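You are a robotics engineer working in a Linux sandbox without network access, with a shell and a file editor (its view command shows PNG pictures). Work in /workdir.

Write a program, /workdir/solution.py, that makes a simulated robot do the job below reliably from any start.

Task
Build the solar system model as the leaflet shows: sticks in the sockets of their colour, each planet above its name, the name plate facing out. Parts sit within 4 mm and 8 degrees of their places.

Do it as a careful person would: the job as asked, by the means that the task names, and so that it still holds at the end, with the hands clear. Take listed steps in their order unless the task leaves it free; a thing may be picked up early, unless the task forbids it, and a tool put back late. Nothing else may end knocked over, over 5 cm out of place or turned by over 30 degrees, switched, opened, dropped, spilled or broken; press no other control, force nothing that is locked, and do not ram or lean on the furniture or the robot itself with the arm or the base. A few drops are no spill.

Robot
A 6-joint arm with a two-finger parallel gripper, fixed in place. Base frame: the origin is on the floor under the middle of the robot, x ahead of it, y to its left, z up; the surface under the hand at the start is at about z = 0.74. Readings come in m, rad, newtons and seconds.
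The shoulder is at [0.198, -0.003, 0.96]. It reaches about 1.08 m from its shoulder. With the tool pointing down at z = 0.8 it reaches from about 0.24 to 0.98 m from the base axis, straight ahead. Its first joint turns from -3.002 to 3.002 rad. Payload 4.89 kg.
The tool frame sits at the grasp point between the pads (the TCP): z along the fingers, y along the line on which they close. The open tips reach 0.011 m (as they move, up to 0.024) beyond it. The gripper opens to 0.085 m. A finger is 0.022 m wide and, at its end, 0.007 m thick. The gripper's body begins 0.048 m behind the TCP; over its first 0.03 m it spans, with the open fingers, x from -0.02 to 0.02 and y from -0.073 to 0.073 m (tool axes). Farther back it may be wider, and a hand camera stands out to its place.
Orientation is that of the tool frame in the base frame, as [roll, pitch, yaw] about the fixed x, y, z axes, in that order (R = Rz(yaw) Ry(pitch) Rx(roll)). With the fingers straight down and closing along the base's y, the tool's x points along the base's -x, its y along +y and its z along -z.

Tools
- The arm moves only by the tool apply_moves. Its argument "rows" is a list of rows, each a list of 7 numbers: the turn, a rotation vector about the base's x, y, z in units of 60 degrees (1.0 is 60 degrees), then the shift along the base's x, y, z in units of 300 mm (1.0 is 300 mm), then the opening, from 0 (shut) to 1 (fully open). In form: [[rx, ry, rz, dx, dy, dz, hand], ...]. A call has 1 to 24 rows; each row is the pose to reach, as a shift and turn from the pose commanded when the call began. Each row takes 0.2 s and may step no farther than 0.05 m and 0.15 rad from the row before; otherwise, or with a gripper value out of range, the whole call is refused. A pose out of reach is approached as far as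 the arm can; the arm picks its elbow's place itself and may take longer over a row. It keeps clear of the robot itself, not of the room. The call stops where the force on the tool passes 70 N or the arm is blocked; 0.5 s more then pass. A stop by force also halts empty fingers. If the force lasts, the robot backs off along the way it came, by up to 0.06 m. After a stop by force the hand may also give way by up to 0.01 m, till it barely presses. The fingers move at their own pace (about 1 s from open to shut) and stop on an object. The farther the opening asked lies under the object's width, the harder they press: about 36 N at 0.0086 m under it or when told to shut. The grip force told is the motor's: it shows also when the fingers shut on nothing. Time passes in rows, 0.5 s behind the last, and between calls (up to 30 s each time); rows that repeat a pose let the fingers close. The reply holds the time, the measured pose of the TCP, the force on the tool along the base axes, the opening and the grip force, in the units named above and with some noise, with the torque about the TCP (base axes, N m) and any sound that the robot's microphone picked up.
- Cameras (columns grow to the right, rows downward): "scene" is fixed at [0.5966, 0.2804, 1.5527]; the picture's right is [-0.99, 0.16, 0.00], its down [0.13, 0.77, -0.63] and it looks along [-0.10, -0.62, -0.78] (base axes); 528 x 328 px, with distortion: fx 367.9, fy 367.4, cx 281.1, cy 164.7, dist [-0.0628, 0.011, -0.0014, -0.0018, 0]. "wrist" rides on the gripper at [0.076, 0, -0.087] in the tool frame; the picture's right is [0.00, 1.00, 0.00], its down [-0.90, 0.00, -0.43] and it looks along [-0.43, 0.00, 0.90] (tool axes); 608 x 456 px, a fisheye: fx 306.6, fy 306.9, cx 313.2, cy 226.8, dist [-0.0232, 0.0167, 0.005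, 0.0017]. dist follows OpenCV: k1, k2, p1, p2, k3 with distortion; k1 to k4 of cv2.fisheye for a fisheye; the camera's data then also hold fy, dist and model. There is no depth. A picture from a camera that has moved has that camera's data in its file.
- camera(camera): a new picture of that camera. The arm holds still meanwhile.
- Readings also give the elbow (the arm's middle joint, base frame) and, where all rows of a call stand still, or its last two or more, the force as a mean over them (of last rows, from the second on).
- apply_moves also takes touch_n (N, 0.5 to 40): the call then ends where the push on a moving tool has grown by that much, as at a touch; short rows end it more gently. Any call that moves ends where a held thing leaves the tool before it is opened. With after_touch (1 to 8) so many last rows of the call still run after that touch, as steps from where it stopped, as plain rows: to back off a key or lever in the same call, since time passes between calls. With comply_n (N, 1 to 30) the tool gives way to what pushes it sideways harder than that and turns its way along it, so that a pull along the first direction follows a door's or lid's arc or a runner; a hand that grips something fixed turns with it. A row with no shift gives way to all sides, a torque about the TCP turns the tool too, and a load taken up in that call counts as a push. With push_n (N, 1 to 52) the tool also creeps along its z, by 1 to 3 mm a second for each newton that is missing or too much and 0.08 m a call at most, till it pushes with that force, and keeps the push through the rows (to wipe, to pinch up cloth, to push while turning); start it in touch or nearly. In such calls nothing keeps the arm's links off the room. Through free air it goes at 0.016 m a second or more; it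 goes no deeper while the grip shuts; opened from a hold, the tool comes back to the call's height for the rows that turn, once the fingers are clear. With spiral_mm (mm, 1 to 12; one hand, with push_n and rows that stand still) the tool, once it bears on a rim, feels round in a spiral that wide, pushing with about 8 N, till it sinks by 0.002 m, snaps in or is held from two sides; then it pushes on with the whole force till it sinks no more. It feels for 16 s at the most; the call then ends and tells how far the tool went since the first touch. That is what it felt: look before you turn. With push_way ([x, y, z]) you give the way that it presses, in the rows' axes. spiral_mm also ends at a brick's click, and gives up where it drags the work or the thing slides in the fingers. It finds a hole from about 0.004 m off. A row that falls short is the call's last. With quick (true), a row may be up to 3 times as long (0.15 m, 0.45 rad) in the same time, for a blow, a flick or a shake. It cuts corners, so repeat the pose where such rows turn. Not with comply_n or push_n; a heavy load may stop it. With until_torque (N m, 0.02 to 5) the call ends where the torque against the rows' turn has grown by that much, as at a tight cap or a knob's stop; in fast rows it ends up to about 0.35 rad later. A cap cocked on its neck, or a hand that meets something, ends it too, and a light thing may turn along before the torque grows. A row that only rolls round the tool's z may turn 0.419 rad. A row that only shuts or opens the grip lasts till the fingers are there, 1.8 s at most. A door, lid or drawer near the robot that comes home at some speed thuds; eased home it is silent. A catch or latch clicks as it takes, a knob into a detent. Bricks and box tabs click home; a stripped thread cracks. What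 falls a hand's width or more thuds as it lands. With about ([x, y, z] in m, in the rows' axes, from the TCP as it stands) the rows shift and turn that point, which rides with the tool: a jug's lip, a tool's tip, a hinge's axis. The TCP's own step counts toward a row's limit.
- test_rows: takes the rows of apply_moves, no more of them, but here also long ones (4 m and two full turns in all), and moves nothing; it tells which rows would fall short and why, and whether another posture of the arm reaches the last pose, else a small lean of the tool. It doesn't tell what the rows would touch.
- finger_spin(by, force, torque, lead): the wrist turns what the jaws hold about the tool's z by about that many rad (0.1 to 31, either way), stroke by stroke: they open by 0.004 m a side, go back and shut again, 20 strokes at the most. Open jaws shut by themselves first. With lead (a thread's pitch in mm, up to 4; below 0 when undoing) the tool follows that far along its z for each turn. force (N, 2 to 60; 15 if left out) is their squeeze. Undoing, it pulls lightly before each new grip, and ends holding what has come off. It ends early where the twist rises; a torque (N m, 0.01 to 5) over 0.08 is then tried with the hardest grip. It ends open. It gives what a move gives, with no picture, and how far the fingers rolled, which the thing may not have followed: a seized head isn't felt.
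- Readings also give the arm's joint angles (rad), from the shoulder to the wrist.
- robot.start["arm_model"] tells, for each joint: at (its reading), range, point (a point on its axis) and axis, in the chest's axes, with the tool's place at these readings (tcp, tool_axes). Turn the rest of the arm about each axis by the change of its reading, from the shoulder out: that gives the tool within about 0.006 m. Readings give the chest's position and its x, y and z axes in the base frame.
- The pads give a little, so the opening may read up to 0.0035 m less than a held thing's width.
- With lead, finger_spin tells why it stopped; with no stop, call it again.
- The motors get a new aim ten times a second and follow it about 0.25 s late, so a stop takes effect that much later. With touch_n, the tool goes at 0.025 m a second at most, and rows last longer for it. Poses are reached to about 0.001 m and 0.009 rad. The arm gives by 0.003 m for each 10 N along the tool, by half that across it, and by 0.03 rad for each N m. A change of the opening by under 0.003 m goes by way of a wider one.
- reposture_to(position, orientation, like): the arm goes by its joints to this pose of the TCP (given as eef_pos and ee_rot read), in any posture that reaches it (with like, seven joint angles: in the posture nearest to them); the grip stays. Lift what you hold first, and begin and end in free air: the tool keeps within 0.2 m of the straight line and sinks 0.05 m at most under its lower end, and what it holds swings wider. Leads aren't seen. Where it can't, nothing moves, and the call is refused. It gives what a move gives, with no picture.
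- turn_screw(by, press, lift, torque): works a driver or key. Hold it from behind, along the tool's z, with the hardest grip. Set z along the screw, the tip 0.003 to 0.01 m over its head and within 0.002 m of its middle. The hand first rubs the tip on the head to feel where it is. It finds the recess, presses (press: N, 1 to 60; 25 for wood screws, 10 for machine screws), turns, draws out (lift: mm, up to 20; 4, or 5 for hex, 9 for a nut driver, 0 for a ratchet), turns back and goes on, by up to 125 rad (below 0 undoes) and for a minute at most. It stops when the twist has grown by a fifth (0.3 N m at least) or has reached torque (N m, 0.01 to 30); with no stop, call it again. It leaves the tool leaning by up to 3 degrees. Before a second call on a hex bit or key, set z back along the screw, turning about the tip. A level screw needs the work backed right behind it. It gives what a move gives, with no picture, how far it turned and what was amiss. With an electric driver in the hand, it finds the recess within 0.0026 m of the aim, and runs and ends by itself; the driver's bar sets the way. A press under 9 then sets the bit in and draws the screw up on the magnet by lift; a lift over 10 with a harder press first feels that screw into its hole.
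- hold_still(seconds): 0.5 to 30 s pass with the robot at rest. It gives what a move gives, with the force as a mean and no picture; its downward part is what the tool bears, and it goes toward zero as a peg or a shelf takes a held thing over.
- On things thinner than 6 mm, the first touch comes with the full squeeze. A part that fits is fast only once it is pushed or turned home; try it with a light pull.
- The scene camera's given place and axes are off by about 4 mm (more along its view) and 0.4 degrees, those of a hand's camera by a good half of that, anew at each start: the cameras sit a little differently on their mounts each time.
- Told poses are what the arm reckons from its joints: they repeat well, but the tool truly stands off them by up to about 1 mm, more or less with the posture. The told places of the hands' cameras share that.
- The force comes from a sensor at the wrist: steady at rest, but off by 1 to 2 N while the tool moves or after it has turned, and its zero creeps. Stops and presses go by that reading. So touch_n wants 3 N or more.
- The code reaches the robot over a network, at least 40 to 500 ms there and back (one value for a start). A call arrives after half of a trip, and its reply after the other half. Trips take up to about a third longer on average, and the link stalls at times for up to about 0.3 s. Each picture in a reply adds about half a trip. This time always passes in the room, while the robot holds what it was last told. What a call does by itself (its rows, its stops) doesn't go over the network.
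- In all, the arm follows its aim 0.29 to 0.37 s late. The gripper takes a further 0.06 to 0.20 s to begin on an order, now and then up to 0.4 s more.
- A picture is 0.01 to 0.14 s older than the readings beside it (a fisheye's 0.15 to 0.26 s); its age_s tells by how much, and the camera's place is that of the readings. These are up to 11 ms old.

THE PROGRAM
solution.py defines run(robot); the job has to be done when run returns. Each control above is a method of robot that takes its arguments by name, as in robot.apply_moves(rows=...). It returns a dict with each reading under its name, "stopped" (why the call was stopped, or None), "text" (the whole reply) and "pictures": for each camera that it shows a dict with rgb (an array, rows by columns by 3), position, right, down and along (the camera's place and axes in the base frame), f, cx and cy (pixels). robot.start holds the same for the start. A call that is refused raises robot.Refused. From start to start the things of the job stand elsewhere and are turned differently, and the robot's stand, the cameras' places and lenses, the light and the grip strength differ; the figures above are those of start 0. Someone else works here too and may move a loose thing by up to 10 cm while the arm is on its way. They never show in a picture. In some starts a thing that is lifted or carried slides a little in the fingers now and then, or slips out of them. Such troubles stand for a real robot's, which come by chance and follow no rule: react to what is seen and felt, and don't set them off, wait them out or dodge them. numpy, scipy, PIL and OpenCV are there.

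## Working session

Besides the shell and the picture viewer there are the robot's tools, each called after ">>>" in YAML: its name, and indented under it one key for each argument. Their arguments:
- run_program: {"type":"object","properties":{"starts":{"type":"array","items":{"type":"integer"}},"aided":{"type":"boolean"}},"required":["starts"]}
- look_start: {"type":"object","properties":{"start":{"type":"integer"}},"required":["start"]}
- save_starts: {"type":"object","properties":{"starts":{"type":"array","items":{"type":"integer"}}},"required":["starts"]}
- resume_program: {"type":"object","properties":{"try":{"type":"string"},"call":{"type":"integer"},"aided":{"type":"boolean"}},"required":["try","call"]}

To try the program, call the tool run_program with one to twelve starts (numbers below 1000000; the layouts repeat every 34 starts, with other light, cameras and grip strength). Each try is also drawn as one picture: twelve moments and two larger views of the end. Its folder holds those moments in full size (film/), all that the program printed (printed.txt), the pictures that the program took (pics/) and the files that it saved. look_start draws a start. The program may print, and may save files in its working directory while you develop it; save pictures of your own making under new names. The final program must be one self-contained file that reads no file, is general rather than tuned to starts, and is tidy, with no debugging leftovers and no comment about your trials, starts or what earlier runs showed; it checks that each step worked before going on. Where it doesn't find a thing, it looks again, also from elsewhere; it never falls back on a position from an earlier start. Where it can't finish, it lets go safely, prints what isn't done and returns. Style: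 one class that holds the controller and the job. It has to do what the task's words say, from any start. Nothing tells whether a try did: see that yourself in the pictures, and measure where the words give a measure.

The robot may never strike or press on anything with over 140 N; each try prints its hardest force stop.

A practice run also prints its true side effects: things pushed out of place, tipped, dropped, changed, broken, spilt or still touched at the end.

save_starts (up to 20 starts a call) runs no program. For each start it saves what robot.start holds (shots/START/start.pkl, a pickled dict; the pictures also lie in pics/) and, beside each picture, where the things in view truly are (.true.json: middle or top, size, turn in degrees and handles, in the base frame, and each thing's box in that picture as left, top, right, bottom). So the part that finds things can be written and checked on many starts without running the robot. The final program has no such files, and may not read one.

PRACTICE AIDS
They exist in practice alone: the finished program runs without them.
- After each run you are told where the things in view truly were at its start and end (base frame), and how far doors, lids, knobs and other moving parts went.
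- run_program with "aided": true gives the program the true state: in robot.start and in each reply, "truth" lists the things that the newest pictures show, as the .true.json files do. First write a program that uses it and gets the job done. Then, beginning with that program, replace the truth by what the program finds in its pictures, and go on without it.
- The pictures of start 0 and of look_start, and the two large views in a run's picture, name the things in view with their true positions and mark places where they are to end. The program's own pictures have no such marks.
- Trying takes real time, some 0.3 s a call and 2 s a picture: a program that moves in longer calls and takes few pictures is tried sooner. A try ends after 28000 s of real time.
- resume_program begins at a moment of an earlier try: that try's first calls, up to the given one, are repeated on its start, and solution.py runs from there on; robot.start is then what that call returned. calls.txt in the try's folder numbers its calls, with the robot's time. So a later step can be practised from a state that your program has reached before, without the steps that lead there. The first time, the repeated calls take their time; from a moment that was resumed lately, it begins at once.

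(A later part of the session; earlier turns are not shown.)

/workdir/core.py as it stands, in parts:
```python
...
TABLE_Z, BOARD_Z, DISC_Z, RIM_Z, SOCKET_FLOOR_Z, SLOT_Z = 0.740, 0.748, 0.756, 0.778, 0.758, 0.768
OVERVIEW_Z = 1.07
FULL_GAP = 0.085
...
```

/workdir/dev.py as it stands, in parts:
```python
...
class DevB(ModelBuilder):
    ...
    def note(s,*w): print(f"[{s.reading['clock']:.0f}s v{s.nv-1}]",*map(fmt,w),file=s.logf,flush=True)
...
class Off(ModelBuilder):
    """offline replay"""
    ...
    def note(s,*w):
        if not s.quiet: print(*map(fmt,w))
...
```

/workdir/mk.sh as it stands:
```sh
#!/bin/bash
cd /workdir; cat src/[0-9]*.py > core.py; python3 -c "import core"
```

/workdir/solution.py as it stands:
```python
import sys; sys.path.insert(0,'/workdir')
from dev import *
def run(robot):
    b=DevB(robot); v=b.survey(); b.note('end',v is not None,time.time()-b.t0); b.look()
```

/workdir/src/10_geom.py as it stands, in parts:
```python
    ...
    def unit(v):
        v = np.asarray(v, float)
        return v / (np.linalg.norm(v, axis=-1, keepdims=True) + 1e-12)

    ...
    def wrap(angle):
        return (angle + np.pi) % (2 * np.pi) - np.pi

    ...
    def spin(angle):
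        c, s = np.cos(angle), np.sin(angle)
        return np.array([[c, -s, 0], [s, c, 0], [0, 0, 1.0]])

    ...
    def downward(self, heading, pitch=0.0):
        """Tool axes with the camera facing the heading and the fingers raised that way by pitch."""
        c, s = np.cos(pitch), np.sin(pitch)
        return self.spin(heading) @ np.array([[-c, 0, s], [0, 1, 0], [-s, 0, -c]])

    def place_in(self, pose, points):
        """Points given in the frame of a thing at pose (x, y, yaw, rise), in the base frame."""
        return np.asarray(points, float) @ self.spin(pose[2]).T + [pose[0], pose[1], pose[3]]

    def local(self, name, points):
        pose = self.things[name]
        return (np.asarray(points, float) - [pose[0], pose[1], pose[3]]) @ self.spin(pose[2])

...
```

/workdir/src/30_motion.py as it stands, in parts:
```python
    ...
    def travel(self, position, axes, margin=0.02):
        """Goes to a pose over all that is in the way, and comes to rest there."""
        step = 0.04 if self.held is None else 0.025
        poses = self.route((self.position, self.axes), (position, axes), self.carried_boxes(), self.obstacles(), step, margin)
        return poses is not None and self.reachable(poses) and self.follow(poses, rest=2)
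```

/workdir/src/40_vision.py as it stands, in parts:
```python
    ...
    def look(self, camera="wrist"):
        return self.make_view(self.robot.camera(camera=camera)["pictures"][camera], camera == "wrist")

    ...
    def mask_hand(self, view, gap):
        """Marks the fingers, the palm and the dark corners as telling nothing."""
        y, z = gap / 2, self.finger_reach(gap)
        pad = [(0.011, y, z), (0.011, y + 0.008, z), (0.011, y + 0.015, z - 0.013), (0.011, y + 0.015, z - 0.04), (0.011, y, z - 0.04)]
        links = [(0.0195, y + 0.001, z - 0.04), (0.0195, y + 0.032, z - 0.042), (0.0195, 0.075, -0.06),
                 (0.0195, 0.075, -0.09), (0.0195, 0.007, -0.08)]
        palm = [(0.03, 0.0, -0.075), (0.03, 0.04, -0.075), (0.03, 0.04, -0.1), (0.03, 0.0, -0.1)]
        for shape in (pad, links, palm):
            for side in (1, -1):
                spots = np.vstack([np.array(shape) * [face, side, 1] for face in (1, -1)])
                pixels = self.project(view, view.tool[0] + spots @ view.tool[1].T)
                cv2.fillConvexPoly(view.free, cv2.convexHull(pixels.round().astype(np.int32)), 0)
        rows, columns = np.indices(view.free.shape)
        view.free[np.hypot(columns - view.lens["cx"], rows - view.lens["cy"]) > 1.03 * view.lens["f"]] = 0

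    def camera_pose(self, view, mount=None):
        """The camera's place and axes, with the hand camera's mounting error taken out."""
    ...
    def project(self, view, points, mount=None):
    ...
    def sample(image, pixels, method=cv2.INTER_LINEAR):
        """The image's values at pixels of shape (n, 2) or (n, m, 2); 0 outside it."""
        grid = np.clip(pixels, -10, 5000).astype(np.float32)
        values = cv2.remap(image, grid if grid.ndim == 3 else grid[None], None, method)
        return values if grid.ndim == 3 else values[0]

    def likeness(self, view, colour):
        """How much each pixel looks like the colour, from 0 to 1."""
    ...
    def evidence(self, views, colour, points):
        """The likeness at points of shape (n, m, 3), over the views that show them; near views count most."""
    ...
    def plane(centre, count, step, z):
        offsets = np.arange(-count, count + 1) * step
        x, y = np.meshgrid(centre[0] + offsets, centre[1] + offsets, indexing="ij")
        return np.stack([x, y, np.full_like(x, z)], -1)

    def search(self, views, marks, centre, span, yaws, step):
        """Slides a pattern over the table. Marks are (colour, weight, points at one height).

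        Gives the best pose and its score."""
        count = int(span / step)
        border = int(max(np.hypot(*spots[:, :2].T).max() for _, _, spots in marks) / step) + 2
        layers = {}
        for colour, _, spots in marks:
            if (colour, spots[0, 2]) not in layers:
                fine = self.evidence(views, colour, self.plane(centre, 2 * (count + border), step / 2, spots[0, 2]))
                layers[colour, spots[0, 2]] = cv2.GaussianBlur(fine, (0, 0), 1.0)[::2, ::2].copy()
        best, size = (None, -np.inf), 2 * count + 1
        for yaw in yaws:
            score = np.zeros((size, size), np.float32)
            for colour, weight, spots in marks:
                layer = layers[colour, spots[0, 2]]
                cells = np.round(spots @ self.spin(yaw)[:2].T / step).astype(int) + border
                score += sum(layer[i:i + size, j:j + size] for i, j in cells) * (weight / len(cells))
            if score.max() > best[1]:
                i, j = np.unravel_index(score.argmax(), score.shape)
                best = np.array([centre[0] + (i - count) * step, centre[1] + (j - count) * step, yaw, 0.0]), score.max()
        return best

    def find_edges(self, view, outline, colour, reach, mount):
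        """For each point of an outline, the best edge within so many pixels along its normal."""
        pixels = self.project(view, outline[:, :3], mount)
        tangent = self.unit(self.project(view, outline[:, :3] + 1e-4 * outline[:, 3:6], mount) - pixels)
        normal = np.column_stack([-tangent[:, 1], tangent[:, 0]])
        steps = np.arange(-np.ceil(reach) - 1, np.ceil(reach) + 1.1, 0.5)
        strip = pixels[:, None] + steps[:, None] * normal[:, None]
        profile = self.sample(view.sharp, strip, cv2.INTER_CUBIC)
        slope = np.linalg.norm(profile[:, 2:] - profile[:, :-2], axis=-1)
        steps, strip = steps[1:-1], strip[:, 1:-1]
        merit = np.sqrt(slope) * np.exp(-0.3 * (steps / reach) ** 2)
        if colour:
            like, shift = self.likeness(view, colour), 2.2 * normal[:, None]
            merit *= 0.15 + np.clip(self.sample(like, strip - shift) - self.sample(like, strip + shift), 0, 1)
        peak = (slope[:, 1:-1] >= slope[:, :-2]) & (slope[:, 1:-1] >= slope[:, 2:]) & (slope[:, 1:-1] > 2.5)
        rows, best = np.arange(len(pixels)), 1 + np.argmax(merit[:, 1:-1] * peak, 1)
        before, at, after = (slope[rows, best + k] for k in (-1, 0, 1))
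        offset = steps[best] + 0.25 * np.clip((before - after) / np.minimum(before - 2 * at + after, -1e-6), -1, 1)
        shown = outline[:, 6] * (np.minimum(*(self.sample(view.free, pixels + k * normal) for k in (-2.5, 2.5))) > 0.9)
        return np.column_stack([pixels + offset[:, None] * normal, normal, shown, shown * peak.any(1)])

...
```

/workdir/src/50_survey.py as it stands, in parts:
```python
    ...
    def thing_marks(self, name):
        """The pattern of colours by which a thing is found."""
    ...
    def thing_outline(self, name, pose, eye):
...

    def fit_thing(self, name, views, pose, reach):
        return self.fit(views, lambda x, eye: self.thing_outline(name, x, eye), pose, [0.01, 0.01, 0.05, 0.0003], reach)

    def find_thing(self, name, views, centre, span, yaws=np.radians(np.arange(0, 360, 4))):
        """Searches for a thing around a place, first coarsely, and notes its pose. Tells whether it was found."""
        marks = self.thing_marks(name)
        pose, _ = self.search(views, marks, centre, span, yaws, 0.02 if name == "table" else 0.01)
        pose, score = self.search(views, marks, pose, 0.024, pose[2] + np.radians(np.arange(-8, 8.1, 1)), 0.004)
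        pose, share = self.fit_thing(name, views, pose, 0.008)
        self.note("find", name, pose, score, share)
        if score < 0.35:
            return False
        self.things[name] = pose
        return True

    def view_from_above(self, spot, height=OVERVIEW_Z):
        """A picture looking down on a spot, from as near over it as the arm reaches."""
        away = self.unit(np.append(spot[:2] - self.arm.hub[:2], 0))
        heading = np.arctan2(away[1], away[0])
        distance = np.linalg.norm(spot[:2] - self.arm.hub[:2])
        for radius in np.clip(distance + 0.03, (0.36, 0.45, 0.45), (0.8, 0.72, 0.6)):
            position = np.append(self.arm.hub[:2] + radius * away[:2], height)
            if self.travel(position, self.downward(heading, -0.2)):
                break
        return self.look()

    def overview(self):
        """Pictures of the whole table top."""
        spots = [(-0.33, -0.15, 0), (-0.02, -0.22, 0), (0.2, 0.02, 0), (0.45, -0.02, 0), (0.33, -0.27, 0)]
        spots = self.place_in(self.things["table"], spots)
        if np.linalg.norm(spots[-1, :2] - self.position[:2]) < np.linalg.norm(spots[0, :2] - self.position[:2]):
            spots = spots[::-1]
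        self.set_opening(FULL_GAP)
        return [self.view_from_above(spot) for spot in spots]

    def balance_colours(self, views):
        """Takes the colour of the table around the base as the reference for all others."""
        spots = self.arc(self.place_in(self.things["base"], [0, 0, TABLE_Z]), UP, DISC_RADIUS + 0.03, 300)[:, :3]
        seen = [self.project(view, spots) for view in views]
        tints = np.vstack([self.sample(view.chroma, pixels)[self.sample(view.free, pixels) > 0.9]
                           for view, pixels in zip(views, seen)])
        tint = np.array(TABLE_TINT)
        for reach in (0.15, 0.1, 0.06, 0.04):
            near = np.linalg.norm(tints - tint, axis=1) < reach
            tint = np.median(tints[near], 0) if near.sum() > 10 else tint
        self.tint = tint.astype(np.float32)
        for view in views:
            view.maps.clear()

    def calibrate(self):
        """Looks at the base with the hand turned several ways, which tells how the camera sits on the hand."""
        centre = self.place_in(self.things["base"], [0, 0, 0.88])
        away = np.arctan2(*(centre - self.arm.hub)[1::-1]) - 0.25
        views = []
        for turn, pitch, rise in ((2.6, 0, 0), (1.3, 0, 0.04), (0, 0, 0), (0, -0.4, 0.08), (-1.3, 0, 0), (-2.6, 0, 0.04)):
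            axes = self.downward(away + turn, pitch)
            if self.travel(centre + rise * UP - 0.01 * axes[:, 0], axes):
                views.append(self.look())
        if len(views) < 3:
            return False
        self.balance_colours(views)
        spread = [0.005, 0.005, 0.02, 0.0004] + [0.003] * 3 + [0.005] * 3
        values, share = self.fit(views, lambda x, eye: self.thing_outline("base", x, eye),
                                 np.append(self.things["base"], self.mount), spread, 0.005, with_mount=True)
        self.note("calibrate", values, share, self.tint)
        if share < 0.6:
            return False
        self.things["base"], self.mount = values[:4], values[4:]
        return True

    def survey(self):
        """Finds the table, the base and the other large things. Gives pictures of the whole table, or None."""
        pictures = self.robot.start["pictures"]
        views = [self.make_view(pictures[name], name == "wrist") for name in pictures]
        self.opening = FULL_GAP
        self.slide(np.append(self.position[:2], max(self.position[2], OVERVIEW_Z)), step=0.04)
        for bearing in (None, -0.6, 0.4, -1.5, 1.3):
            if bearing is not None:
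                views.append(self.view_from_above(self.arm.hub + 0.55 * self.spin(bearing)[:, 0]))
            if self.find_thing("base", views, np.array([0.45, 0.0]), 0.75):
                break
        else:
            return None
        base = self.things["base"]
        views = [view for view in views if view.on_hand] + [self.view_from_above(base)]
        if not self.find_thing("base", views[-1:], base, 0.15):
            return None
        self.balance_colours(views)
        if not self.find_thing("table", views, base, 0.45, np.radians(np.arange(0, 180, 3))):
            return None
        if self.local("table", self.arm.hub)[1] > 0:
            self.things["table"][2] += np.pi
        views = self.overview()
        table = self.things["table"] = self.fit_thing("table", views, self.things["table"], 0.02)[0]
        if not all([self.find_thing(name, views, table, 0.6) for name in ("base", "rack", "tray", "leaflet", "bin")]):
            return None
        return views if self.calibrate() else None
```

View /workdir/v/a.png

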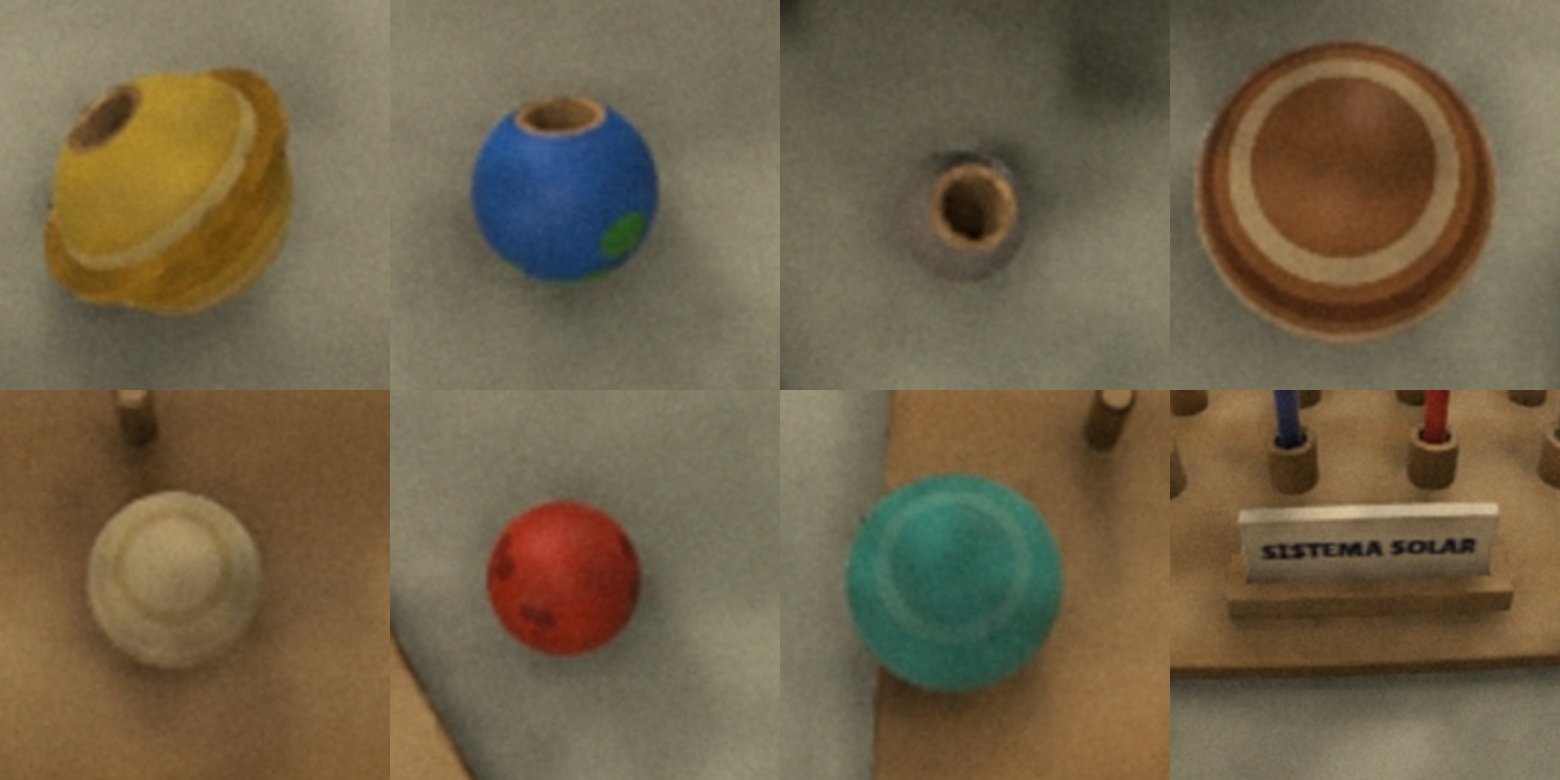

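```bash
cd /workdir && python3 - <<'E'
import re
def sub(f,a,b):
    s=open(f).read(); assert s.count(a)==1,(f,a,s.count(a)); open(f,'w').write(s.replace(a,b))
# palm mask
sub('src/40_vision.py',"palm = [(0.03, 0.0, -0.075), (0.03, 0.04, -0.075), (0.03, 0.04, -0.1), (0.03, 0.0, -0.1)]",
 "palm = [(0.021, 0.0, -0.053), (0.021, 0.025, -0.053), (0.03, 0.04, -0.075), (0.03, 0.04, -0.1), (0.03, 0.0, -0.1)]")
# search with several peaks
s=open('src/40_vision.py').read()
a=s.index("    def search("); b=s.index("    def find_edges(")
s=s[:a]+'''    def search(self, views, marks, centre, span, yaws, step, wanted=1, allowed=None):
        """Slides a pattern over the table. Marks are (colour, weight, points at one height).

        Gives the best few (pose, score) among the places that are allowed."""
        count = int(span / step)
        border = int(max(np.hypot(*spots[:, :2].T).max() for _, _, spots in marks) / step) + 2
        layers = {}
        for colour, _, spots in marks:
            if (colour, spots[0, 2]) not in layers:
                fine = self.evidence(views, colour, self.plane(centre, 2 * (count + border), step / 2, spots[0, 2]))
                layers[colour, spots[0, 2]] = cv2.GaussianBlur(fine, (0, 0), 1.0)[::2, ::2].copy()
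        places, size = self.plane(centre, count, step, TABLE_Z), 2 * count + 1
        best, best_yaw = np.full((size, size), -9.0), np.zeros((size, size))
        for yaw in yaws:
            score = np.zeros((size, size), np.float32)
            for colour, weight, spots in marks:
                layer = layers[colour, spots[0, 2]]
                cells = np.round(spots @ self.spin(yaw)[:2].T / step).astype(int) + border
                score += sum(layer[i:i + size, j:j + size] for i, j in cells) * (weight / len(cells))
            best_yaw[score > best] = yaw
            best = np.maximum(best, score)
        if allowed:
            best[~allowed(places)] = -9
        found = []
        for _ in range(wanted):
            cell = np.unravel_index(best.argmax(), best.shape)
            found.append((np.array([*places[cell][:2], best_yaw[cell], 0.0]), best[cell]))
            best[np.linalg.norm(places - places[cell], axis=2) < 0.025] = -9
        return found

    @staticmethod
    def in_sight(eye, points, spheres):
        """Which of the points can be seen from the eye past the spheres."""
        rays, spots = points - eye, spheres[:, :3] - eye
        lengths = np.linalg.norm(rays, axis=1, keepdims=True)
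        along = (rays / lengths) @ spots.T
        hit = ((spots ** 2).sum(1) - along ** 2 < spheres[:, 3] ** 2) & (along > 0) & (along < lengths)
        return ~hit.any(1)

'''+s[b:]
open('src/40_vision.py','w').write(s)
sub('src/40_vision.py','''        rows, best = np.arange''','''        rows, best = np.arange''')
s=open('src/40_vision.py').read()
a=s.index("    def find_edges("); 
s=s[:a]+'''    def find_edges(self, view, outline, colour, reach, mount, spheres):
        """For each point of an outline, the best edge within so many pixels along its normal.

        Rows of (pixel, normal, visible, found, how much more the inside has the colour than the outside)."""
        pixels = self.project(view, outline[:, :3], mount)
        tangent = self.unit(self.project(view, outline[:, :3] + 1e-4 * outline[:, 3:6], mount) - pixels)
        normal = np.column_stack([-tangent[:, 1], tangent[:, 0]])
        steps = np.arange(-np.ceil(reach) - 1, np.ceil(reach) + 1.1, 0.5)
        strip = pixels[:, None] + steps[:, None] * normal[:, None]
        profile = self.sample(view.sharp, strip, cv2.INTER_CUBIC)
        slope = np.linalg.norm(profile[:, 2:] - profile[:, :-2], axis=-1)
        steps, strip = steps[1:-1], strip[:, 1:-1]
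        merit = np.sqrt(slope) * np.exp(-0.3 * (steps / reach) ** 2)
        contrast = np.zeros_like(merit)
        if colour:
            like, shift = self.likeness(view, colour), 2.2 * normal[:, None]
            contrast = self.sample(like, strip - shift) - self.sample(like, strip + shift)
            merit *= 0.15 + np.clip(contrast, 0, 1)
        peak = (slope[:, 1:-1] >= slope[:, :-2]) & (slope[:, 1:-1] >= slope[:, 2:]) & (slope[:, 1:-1] > 2.5)
        rows, best = np.arange(len(pixels)), 1 + np.argmax(merit[:, 1:-1] * peak, 1)
        before, at, after = (slope[rows, best + k] for k in (-1, 0, 1))
        offset = steps[best] + 0.25 * np.clip((before - after) / np.minimum(before - 2 * at + after, -1e-6), -1, 1)
        shown = outline[:, 6] * (np.minimum(*(self.sample(view.free, pixels + k * normal) for k in (-2.5, 2.5))) > 0.9)
        if spheres is not None:
            shown *= self.in_sight(self.camera_pose(view)[0], outline[:, :3], spheres)
        return np.column_stack([pixels + offset[:, None] * normal, normal, shown, shown * peak.any(1), contrast[:, len(steps) // 2]])

    def fit(self, views, shape, guess, spread, reach, spheres=None, with_mount=False):
        """Fits shape(values, eye) -> [(outline, colour)] to the edges in the views, past the spheres.

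        The guess may be off by about reach. With with_mount, the last six values are the camera's mounting
        error. Gives the values, the share of the visible outline that lies on edges, and its colour contrast."""
        guess, spread = np.array(guess, float), np.array(spread, float)
        values = guess.copy()

        def outlines(x):
            mount = x[-6:] if with_mount else None
            return [(view, shape(x, self.camera_pose(view, mount)[0]), mount) for view in views]

        def misses(x):
            pixels = np.vstack([self.project(view, np.vstack([outline[:, :3] for outline, _ in pieces]), mount)
                                for view, pieces, mount in outlines(x)])
            return ((pixels - edges[:, :2]) * edges[:, 2:4]).sum(1)

        for share in (1, 0.7, 0.45, 0.25, 0.1, 0):
            edges, scales = [], []
            for view, pieces, mount in outlines(values):
                distance = np.linalg.norm(pieces[0][0][:, :3].mean(0) - self.camera_pose(view)[0])
                pixels = 2 + share * min(reach * view.lens["f"] / distance, 30)
                for outline, colour in pieces:
                    edges.append(self.find_edges(view, outline, colour, pixels, mount, spheres))
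                    scales.append(np.full(len(outline), 0.2 * pixels))
            edges, scales = np.vstack(edges), np.concatenate(scales)
            miss = misses(values)
            slopes = np.column_stack([(misses(values + nudge) - miss) * 100 for nudge in np.diag(spread) / 100])
            change = np.zeros(len(values))
            for _ in range(8):
                weights = edges[:, 5] / (1 + ((miss + slopes @ change) / scales) ** 2)
                change = -np.linalg.solve(slopes.T @ (slopes * weights[:, None]) + np.eye(len(values)),
                                          slopes.T @ (weights * miss) + (values - guess) / spread)
            values = values + change * spread
        hits, visible = edges[:, 5] * (np.abs(miss + slopes @ change) < 0.8), max(edges[:, 4].sum(), 12)
        return Bag(values=values, share=hits.sum() / visible, contrast=edges[:, 4] @ edges[:, 6] / visible)
'''
open('src/40_vision.py','w').write(s)

s=open('src/50_survey.py').read()
a=s.index("    def fit_thing("); b=s.index("    def balance_colours(")
s=s[:a]+'''    def fit_thing(self, name, views, pose, reach):
        return self.fit(views, lambda x, eye: self.thing_outline(name, x, eye), pose, [0.01, 0.01, 0.05, 0.0003], reach)

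    def find_thing(self, name, views, centre, span, yaws=np.radians(np.arange(0, 360, 4))):
        """Searches for a thing around a place, first coarsely, and notes its pose. Tells whether it was found."""
        marks = self.thing_marks(name)
        (pose, _), = self.search(views, marks, centre, span, yaws, 0.02 if name == "table" else 0.01)
        (pose, score), = self.search(views, marks, pose, 0.024, pose[2] + np.radians(np.arange(-8, 8.1, 1)), 0.004)
        fit = self.fit_thing(name, views, pose, 0.008)
        self.note("find", name, fit.values, score, fit.share)
        if score < 0.35:
            return False
        self.things[name] = fit.values
        return True

    def bearing(self, spot):
        return np.arctan2(*(spot[:2] - self.arm.hub[:2])[::-1])

    def view_from_above(self, spot):
        """A picture of a spot from high up, as near over it as the arm reaches."""
        heading, distance = self.bearing(spot), np.linalg.norm(spot[:2] - self.arm.hub[:2])
        for radius in np.clip(distance + 0.03, (0.36, 0.45, 0.45), (0.8, 0.72, 0.6)):
            position = np.append(self.arm.hub[:2] + radius * self.spin(heading)[:2, 0], OVERVIEW_Z)
            if self.travel(position, self.downward(heading, np.clip(2.2 * (distance + 0.03 - radius), 0, 0.5) - 0.2)):
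                break
        return self.look()

    def overview(self):
        """Pictures of the whole table top."""
        spots = [(-0.33, -0.15, 0), (-0.02, -0.22, 0), (0.15, 0.02, 0), (0.44, 0.06, 0), (0.4, -0.22, 0)]
        spots = self.place_in(self.things["table"], spots)
        if np.linalg.norm(spots[-1, :2] - self.position[:2]) < np.linalg.norm(spots[0, :2] - self.position[:2]):
            spots = spots[::-1]
        if self.held is None:
            self.opening = FULL_GAP
        return [self.view_from_above(spot) for spot in spots]

'''+s[b:]
s=s.replace('''        away = np.arctan2(*(centre - self.arm.hub)[1::-1]) - 0.25
''','''        away = self.bearing(centre) - 0.25
''')
s=s.replace('''        values, share = self.fit(views, lambda x, eye: self.thing_outline("base", x, eye),
                                 np.append(self.things["base"], self.mount), spread, 0.005, with_mount=True)
        self.note("calibrate", values, share, self.tint)
        if share < 0.6:
            return False
        self.things["base"], self.mount = values[:4], values[4:]
''','''        fit = self.fit(views, lambda x, eye: self.thing_outline("base", x, eye),
                       np.append(self.things["base"], self.mount), spread, 0.005, with_mount=True)
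        self.note("calibrate", fit.values, fit.share, self.tint)
        if fit.share < 0.6:
            return False
        self.things["base"], self.mount = fit.values[:4], fit.values[4:]
''')
s=s.replace('''self.fit_thing("table", views, self.things["table"], 0.02)[0]''','''self.fit_thing("table", views, self.things["table"], 0.02).values''')
s=s.replace('''        if not all([self.find_thing(name, views, table, 0.6) for name in ("base", "rack", "tray", "leaflet", "bin")]):
            return None
        return views if self.calibrate() else None
''','''        if not all([self.find_thing(name, views, table, 0.6) for name in ("base", "rack", "tray", "leaflet")]):
            return None
        self.find_thing("bin", views, table, 0.6, table[2] + np.radians([-8, -4, 0, 4, 8, 82, 86, 90, 94, 98]))
        if not self.calibrate():
            return None
        for view in views:
            view.maps.clear()
        for name in ("rack", "tray"):
            self.things[name] = self.fit_thing(name, views, self.things[name], 0.004).values
        return views
''')
open('src/50_survey.py','w').write(s)
E
cat > t5.py <<'E'
from dev import *
from vw import grid
for run,ks in (('009_start2',[6,7]),('009_start14',range(3,8))):
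    o=Off(run,12)
    print(run,{n:np.round(np.append(o.local('table',p[[0,1,3]])[:2],np.degrees(o.wrap(p[2]-o.things['table'][2]))),3) for n,p in o.things.items()})
    for k in ks:
        v=o.view(k); c=o.place_in(o.things['table'],[0.44,0.115,0.8]); u=o.project(v,c)
        if 20<u[0]<590 and 20<u[1]<440:
            x,y=u.astype(int); print(k,u,np.median((v.chroma-o.tint)[y-12:y+12,x-12:x+12].reshape(-1,2),0))
E
./mk.sh; python3 t5.py; grep -n "touch\|step\|def " runs/007_start0/solution.py | head -30; cat runs/007_start0/printed.txt | cut -c1-220 | head -50
```

```text
009_start2 {'base': array([ -0.026,  -0.221, -88.794]), 'table': array([0., 0., 0.]), 'rack': array([-0.287, -0.177, -0.716]), 'tray': array([ 0.296, -0.203, -0.077]), 'leaflet': array([0.011, 0.011, 7.326]), 'bin': array([  0.427,   0.053, 136.502])}
6 [359.0528 414.9002] [-0.0493  0.1127]
7 [394.1091 401.2051] [-0.4517  0.2955]
009_start14 {'base': array([-0.011, -0.235, 93.79 ]), 'table': array([0., 0., 0.]), 'rack': array([-0.277, -0.17 ,  4.791]), 'tray': array([ 0.298, -0.203,  0.091]), 'leaflet': array([-0.014,  0.013, -3.507]), 'bin': array([  0.452,   0.116, 179.796])}
4 [ 59.3028 325.6199] [-0.2696  0.2567]
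5 [170.6403 277.771 ] [-0.371   0.2779]
6 [382.3719 253.7176] [-0.4572  0.299 ]
7 [397.2417 398.2835] [-0.4426  0.3013]
3:def run(robot):
5:    def tr(n):
17:        d.rel([0,0,-0.04],n=10,touch_n=4); d.show(f'off {o}'); tr('red stick')
21:    d.rel([0,0,0.012],n=12,touch_n=12); d.show('pull'); tr('red stick')
31:        d.rel([0,0,-0.03],n=10,touch_n=4); d.show(f'off {o}'); tr('red planet')
35:    d.rel([0,0,0.012],n=12,touch_n=12); d.show('pull'); tr('red planet')
at 7.4 [0.6481, -0.0944, 0.8048] F [-0.4, 1.4, -0.2] M [-0.17, -0.01, -0.04] gap 0.0255 0.1 []
shut 9.3 [0.648, -0.0944, 0.8047] F [-0.4, 1.1, -0.4] M [-0.13, 0.0, -0.04] gap 0.0081 36.0 ['mean force: [-0.31, 1.22, -0.12]']
lift 11.6 [0.6477, -0.0943, 0.8345] F [0.1, 2.0, -0.1] M [-0.26, 0.09, -0.04] gap 0.0081 35.6 []
    [([0.521, -0.292, 0.759], 0, [0.74, 0.778]), ([0.501, -0.243, 0.81], 0, [0.785, 0.835]), ([0.651, -0.167, 0.773], 0, [0.748, 0.798])]
off 0.003 19.7 [0.5024, -0.2466, 0.8342] F [-0.1, -0.1, 0.4] M [0.0, -0.06, -0.01] gap 0.0081 35.5 ["stopped in row 3: the force on the tool changed by as much as was asked; the commanded pose now lies on the row's line,
    [([0.521, -0.292, 0.759], 0, [0.74, 0.778]), ([0.502, -0.246, 0.803], 1, [0.778, 0.828]), ([0.651, -0.167, 0.773], 0, [0.748, 0.798])]
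off 0.002 23.7 [0.5017, -0.2455, 0.8344] F [0.9, 0.3, 0.5] M [-0.05, 0.11, 0.0] gap 0.0081 35.6 ["stopped in row 3: the force on the tool changed by as much as was asked; the commanded pose now lies on the row's line, as
    [([0.521, -0.292, 0.759], 0, [0.74, 0.778]), ([0.502, -0.245, 0.803], 1, [0.778, 0.828]), ([0.651, -0.167, 0.773], 0, [0.748, 0.798])]
off 0.0015 27.8 [0.5008, -0.244, 0.8326] F [0.3, 0.9, -0.9] M [-0.15, 0.05, -0.03] gap 0.0081 35.7 ["stopped in row 4: the force on the tool changed by as much as was asked; the commanded pose now lies on the row's line,
    [([0.521, -0.292, 0.759], 0, [0.74, 0.778]), ([0.501, -0.243, 0.801], 1, [0.776, 0.826]), ([0.651, -0.167, 0.773], 0, [0.748, 0.798])]
off 0.001 32.0 [0.5007, -0.2442, 0.8323] F [0.2, -0.5, 0.0] M [0.07, 0.02, -0.01] gap 0.0081 36.2 ["stopped in row 4: the force on the tool changed by as much as was asked; the commanded pose now lies on the row's line, 
    [([0.521, -0.292, 0.759], 0, [0.74, 0.778]), ([0.501, -0.243, 0.801], 2, [0.776, 0.826]), ([0.651, -0.167, 0.773], 0, [0.748, 0.798])]
off 0 36.1 [0.5004, -0.2433, 0.832] F [0.2, -0.3, -0.3] M [0.03, 0.02, -0.01] gap 0.0081 35.8 ["stopped in row 4: the force on the tool changed by as much as was asked; the commanded pose now lies on the row's line, as f
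    [([0.521, -0.292, 0.759], 0, [0.74, 0.778]), ([0.5, -0.242, 0.801], 1, [0.776, 0.826]), ([0.651, -0.167, 0.773], 0, [0.748, 0.798])]
push10 38.0 [0.5006, -0.2434, 0.8146] F [0.7, -0.3, 1.0] M [0.03, 0.1, 0.0] gap 0.0081 36.9 ['mean force: [0.48, 0.07, 0.22]']
    [([0.521, -0.292, 0.759], 0, [0.74, 0.778]), ([0.5, -0.243, 0.783], 1, [0.758, 0.808]), ([0.651, -0.167, 0.773], 0, [0.748, 0.798])]
push25 39.8 [0.5011, -0.244, 0.8079] F [0.2, -0.6, 16.4] M [-0.07, 0.03, 0.01] gap 0.0081 35.5 ['mean force: [-0.32, 0.8, 13.93]']
    [([0.521, -0.292, 0.759], 0, [0.74, 0.778]), ([0.501, -0.243, 0.783], 2, [0.758, 0.808]), ([0.651, -0.167, 0.773], 0, [0.748, 0.798])]
pull 43.0 [0.5005, -0.2434, 0.8135] F [-0.1, -1.1, -1.2] M [0.09, -0.02, 0.0] gap 0.0081 35.3 []
    [([0.521, -0.292, 0.759], 0, [0.74, 0.778]), ([0.5, -0.242, 0.789], 0, [0.764, 0.814]), ([0.651, -0.167, 0.773], 0, [0.748, 0.798])]
push15 45.6 [0.5012, -0.244, 0.8054] F [-0.4, -0.2, 14.1] M [-0.03, 0.02, 0.01] gap 0.0081 35.9 ['mean force: [-0.52, -0.17, 11.62]']
    [([0.521, -0.292, 0.759], 0, [0.74, 0.778]), ([0.501, -0.243, 0.783], 2, [0.758, 0.808]), ([0.651, -0.167, 0.773], 0, [0.748, 0.798])]
SHORT 0.0068 0.003 []
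    [([0.521, -0.292, 0.759], 0, [0.74, 0.778]), ([0.5, -0.242, 0.783], 0, [0.758, 0.808]), ([0.651, -0.167, 0.773], 0, [0.748, 0.798])]
at 55.8 [0.2929, -0.5364, 0.7752] F [0.3, 0.7, -0.5] M [-0.11, 0.08, -0.05] gap 0.0425 0.1 []
shut 57.4 [0.2928, -0.5363, 0.7751] F [0.1, 0.7, -0.6] M [-0.12, 0.05, -0.04] gap 0.0248 36.2 ['mean force: [0.17, 0.56, -0.33]']
    [([0.521, -0.292, 0.759], 0, [0.74, 0.778]), ([0.293, -0.535, 0.759], 0, [0.748, 0.771])]
    [([0.521, -0.292, 0.759], 0, [0.74, 0.778]), ([0.499, -0.243, 0.835], 1, [0.823, 0.846])]
off 0.003 66.4 [0.5031, -0.2461, 0.8344] F [-0.2, 0.0, 0.2] M [0.01, -0.04, -0.03] gap 0.0248 35.8 ["stopped in row 4: the force on the tool changed by as much as was asked; the commanded pose now lies on the row's line,
    [([0.521, -0.292, 0.759], 0, [0.74, 0.778]), ([0.503, -0.245, 0.819], 7, [0.805, 0.832])]
off 0.002 71.3 [0.502, -0.246, 0.8228] F [-0.2, -0.2, 1.7] M [0.05, -0.03, 0.02] gap 0.0248 35.6 ["stopped in row 8: the force on the tool changed by as much as was asked; the commanded pose now lies on the row's line, a
    [([0.521, -0.292, 0.759], 0, [0.74, 0.778]), ([0.502, -0.245, 0.807], 7, [0.794, 0.821])]
off 0.0015 76.2 [0.5014, -0.2447, 0.8227] F [-0.5, 0.1, 2.2] M [-0.05, -0.1, -0.01] gap 0.0248 35.6 ["stopped in row 8: the force on the tool changed by as much as was asked; the commanded pose now lies on the row's line
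    [([0.521, -0.292, 0.759], 0, [0.74, 0.778]), ([0.501, -0.244, 0.807], 7, [0.794, 0.821])]
off 0.001 81.1 [0.5013, -0.2445, 0.8229] F [0.6, -0.3, 2.5] M [0.01, 0.05, 0.0] gap 0.0248 35.3 ["stopped in row 8: the force on the tool changed by as much as was asked; the commanded pose now lies on the row's line, as
    [([0.521, -0.292, 0.759], 0, [0.74, 0.778]), ([0.501, -0.244, 0.807], 7, [0.794, 0.821])]
off 0 86.0 [0.5007, -0.244, 0.8228] F [-0.2, 0.5, 3.0] M [-0.09, -0.08, -0.03] gap 0.0248 35.7 ["stopped in row 8: the force on the tool changed by as much as was asked; the commanded pose now lies on the row's line, as 
    [([0.521, -0.292, 0.759], 0, [0.74, 0.778]), ([0.5, -0.243, 0.807], 6, [0.794, 0.821])]
push10 87.8 [0.5011, -0.2442, 0.8224] F [-0.1, 0.0, 8.7] M [-0.06, -0.09, -0.03] gap 0.0248 35.4 ['mean force: [0.15, 0.09, 7.67]']
    [([0.521, -0.292, 0.759], 0, [0.74, 0.778]), ([0.501, -0.243, 0.807], 6, [0.794, 0.82])]
push25 89.7 [0.5014, -0.2443, 0.8145] F [0.8, -0.4, 17.5] M [0.05, 0.05, -0.01] gap 0.0241 35.8 ['mean force: [0.5, -0.12, 15.06]']
    [([0.521, -0.292, 0.759], 0, [0.74, 0.778]), ([0.501, -0.243, 0.806], 3, [0.794, 0.819])]
pull 92.9 [0.5002, -0.2432, 0.8203] F [0.2, -0.2, -1.2] M [0.03, 0.02, -0.01] gap 0.0241 36.0 []
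    [([0.521, -0.292, 0.759], 0, [0.74, 0.778]), ([0.5, -0.242, 0.812], 3, [0.8, 0.824])]
push15 95.5 [0.5018, -0.2442, 0.8123] F [0.5, 0.3, 15.7] M [-0.08, 0.04, -0.02] gap 0.0237 35.7 ['mean force: [0.39, 0.15, 12.12]']
    [([0.521, -0.292, 0.759], 0, [0.74, 0.778]), ([0.501, -0.243, 0.807], 2, [0.794, 0.819])]
SHORT 0.0068 0.004 []
    [([0.521, -0.292, 0.759], 0, [0.74, 0.778]), ([0.5, -0.242, 0.807], 0, [0.796, 0.819])]
    [([0.521, -0.292, 0.759], 0, [0.74, 0.778]), ([0.5, -0.242, 0.783], 0, [0.758, 0.808]), ([0.651, -0.167, 0.773], 0, [0.748, 0.798])]
```

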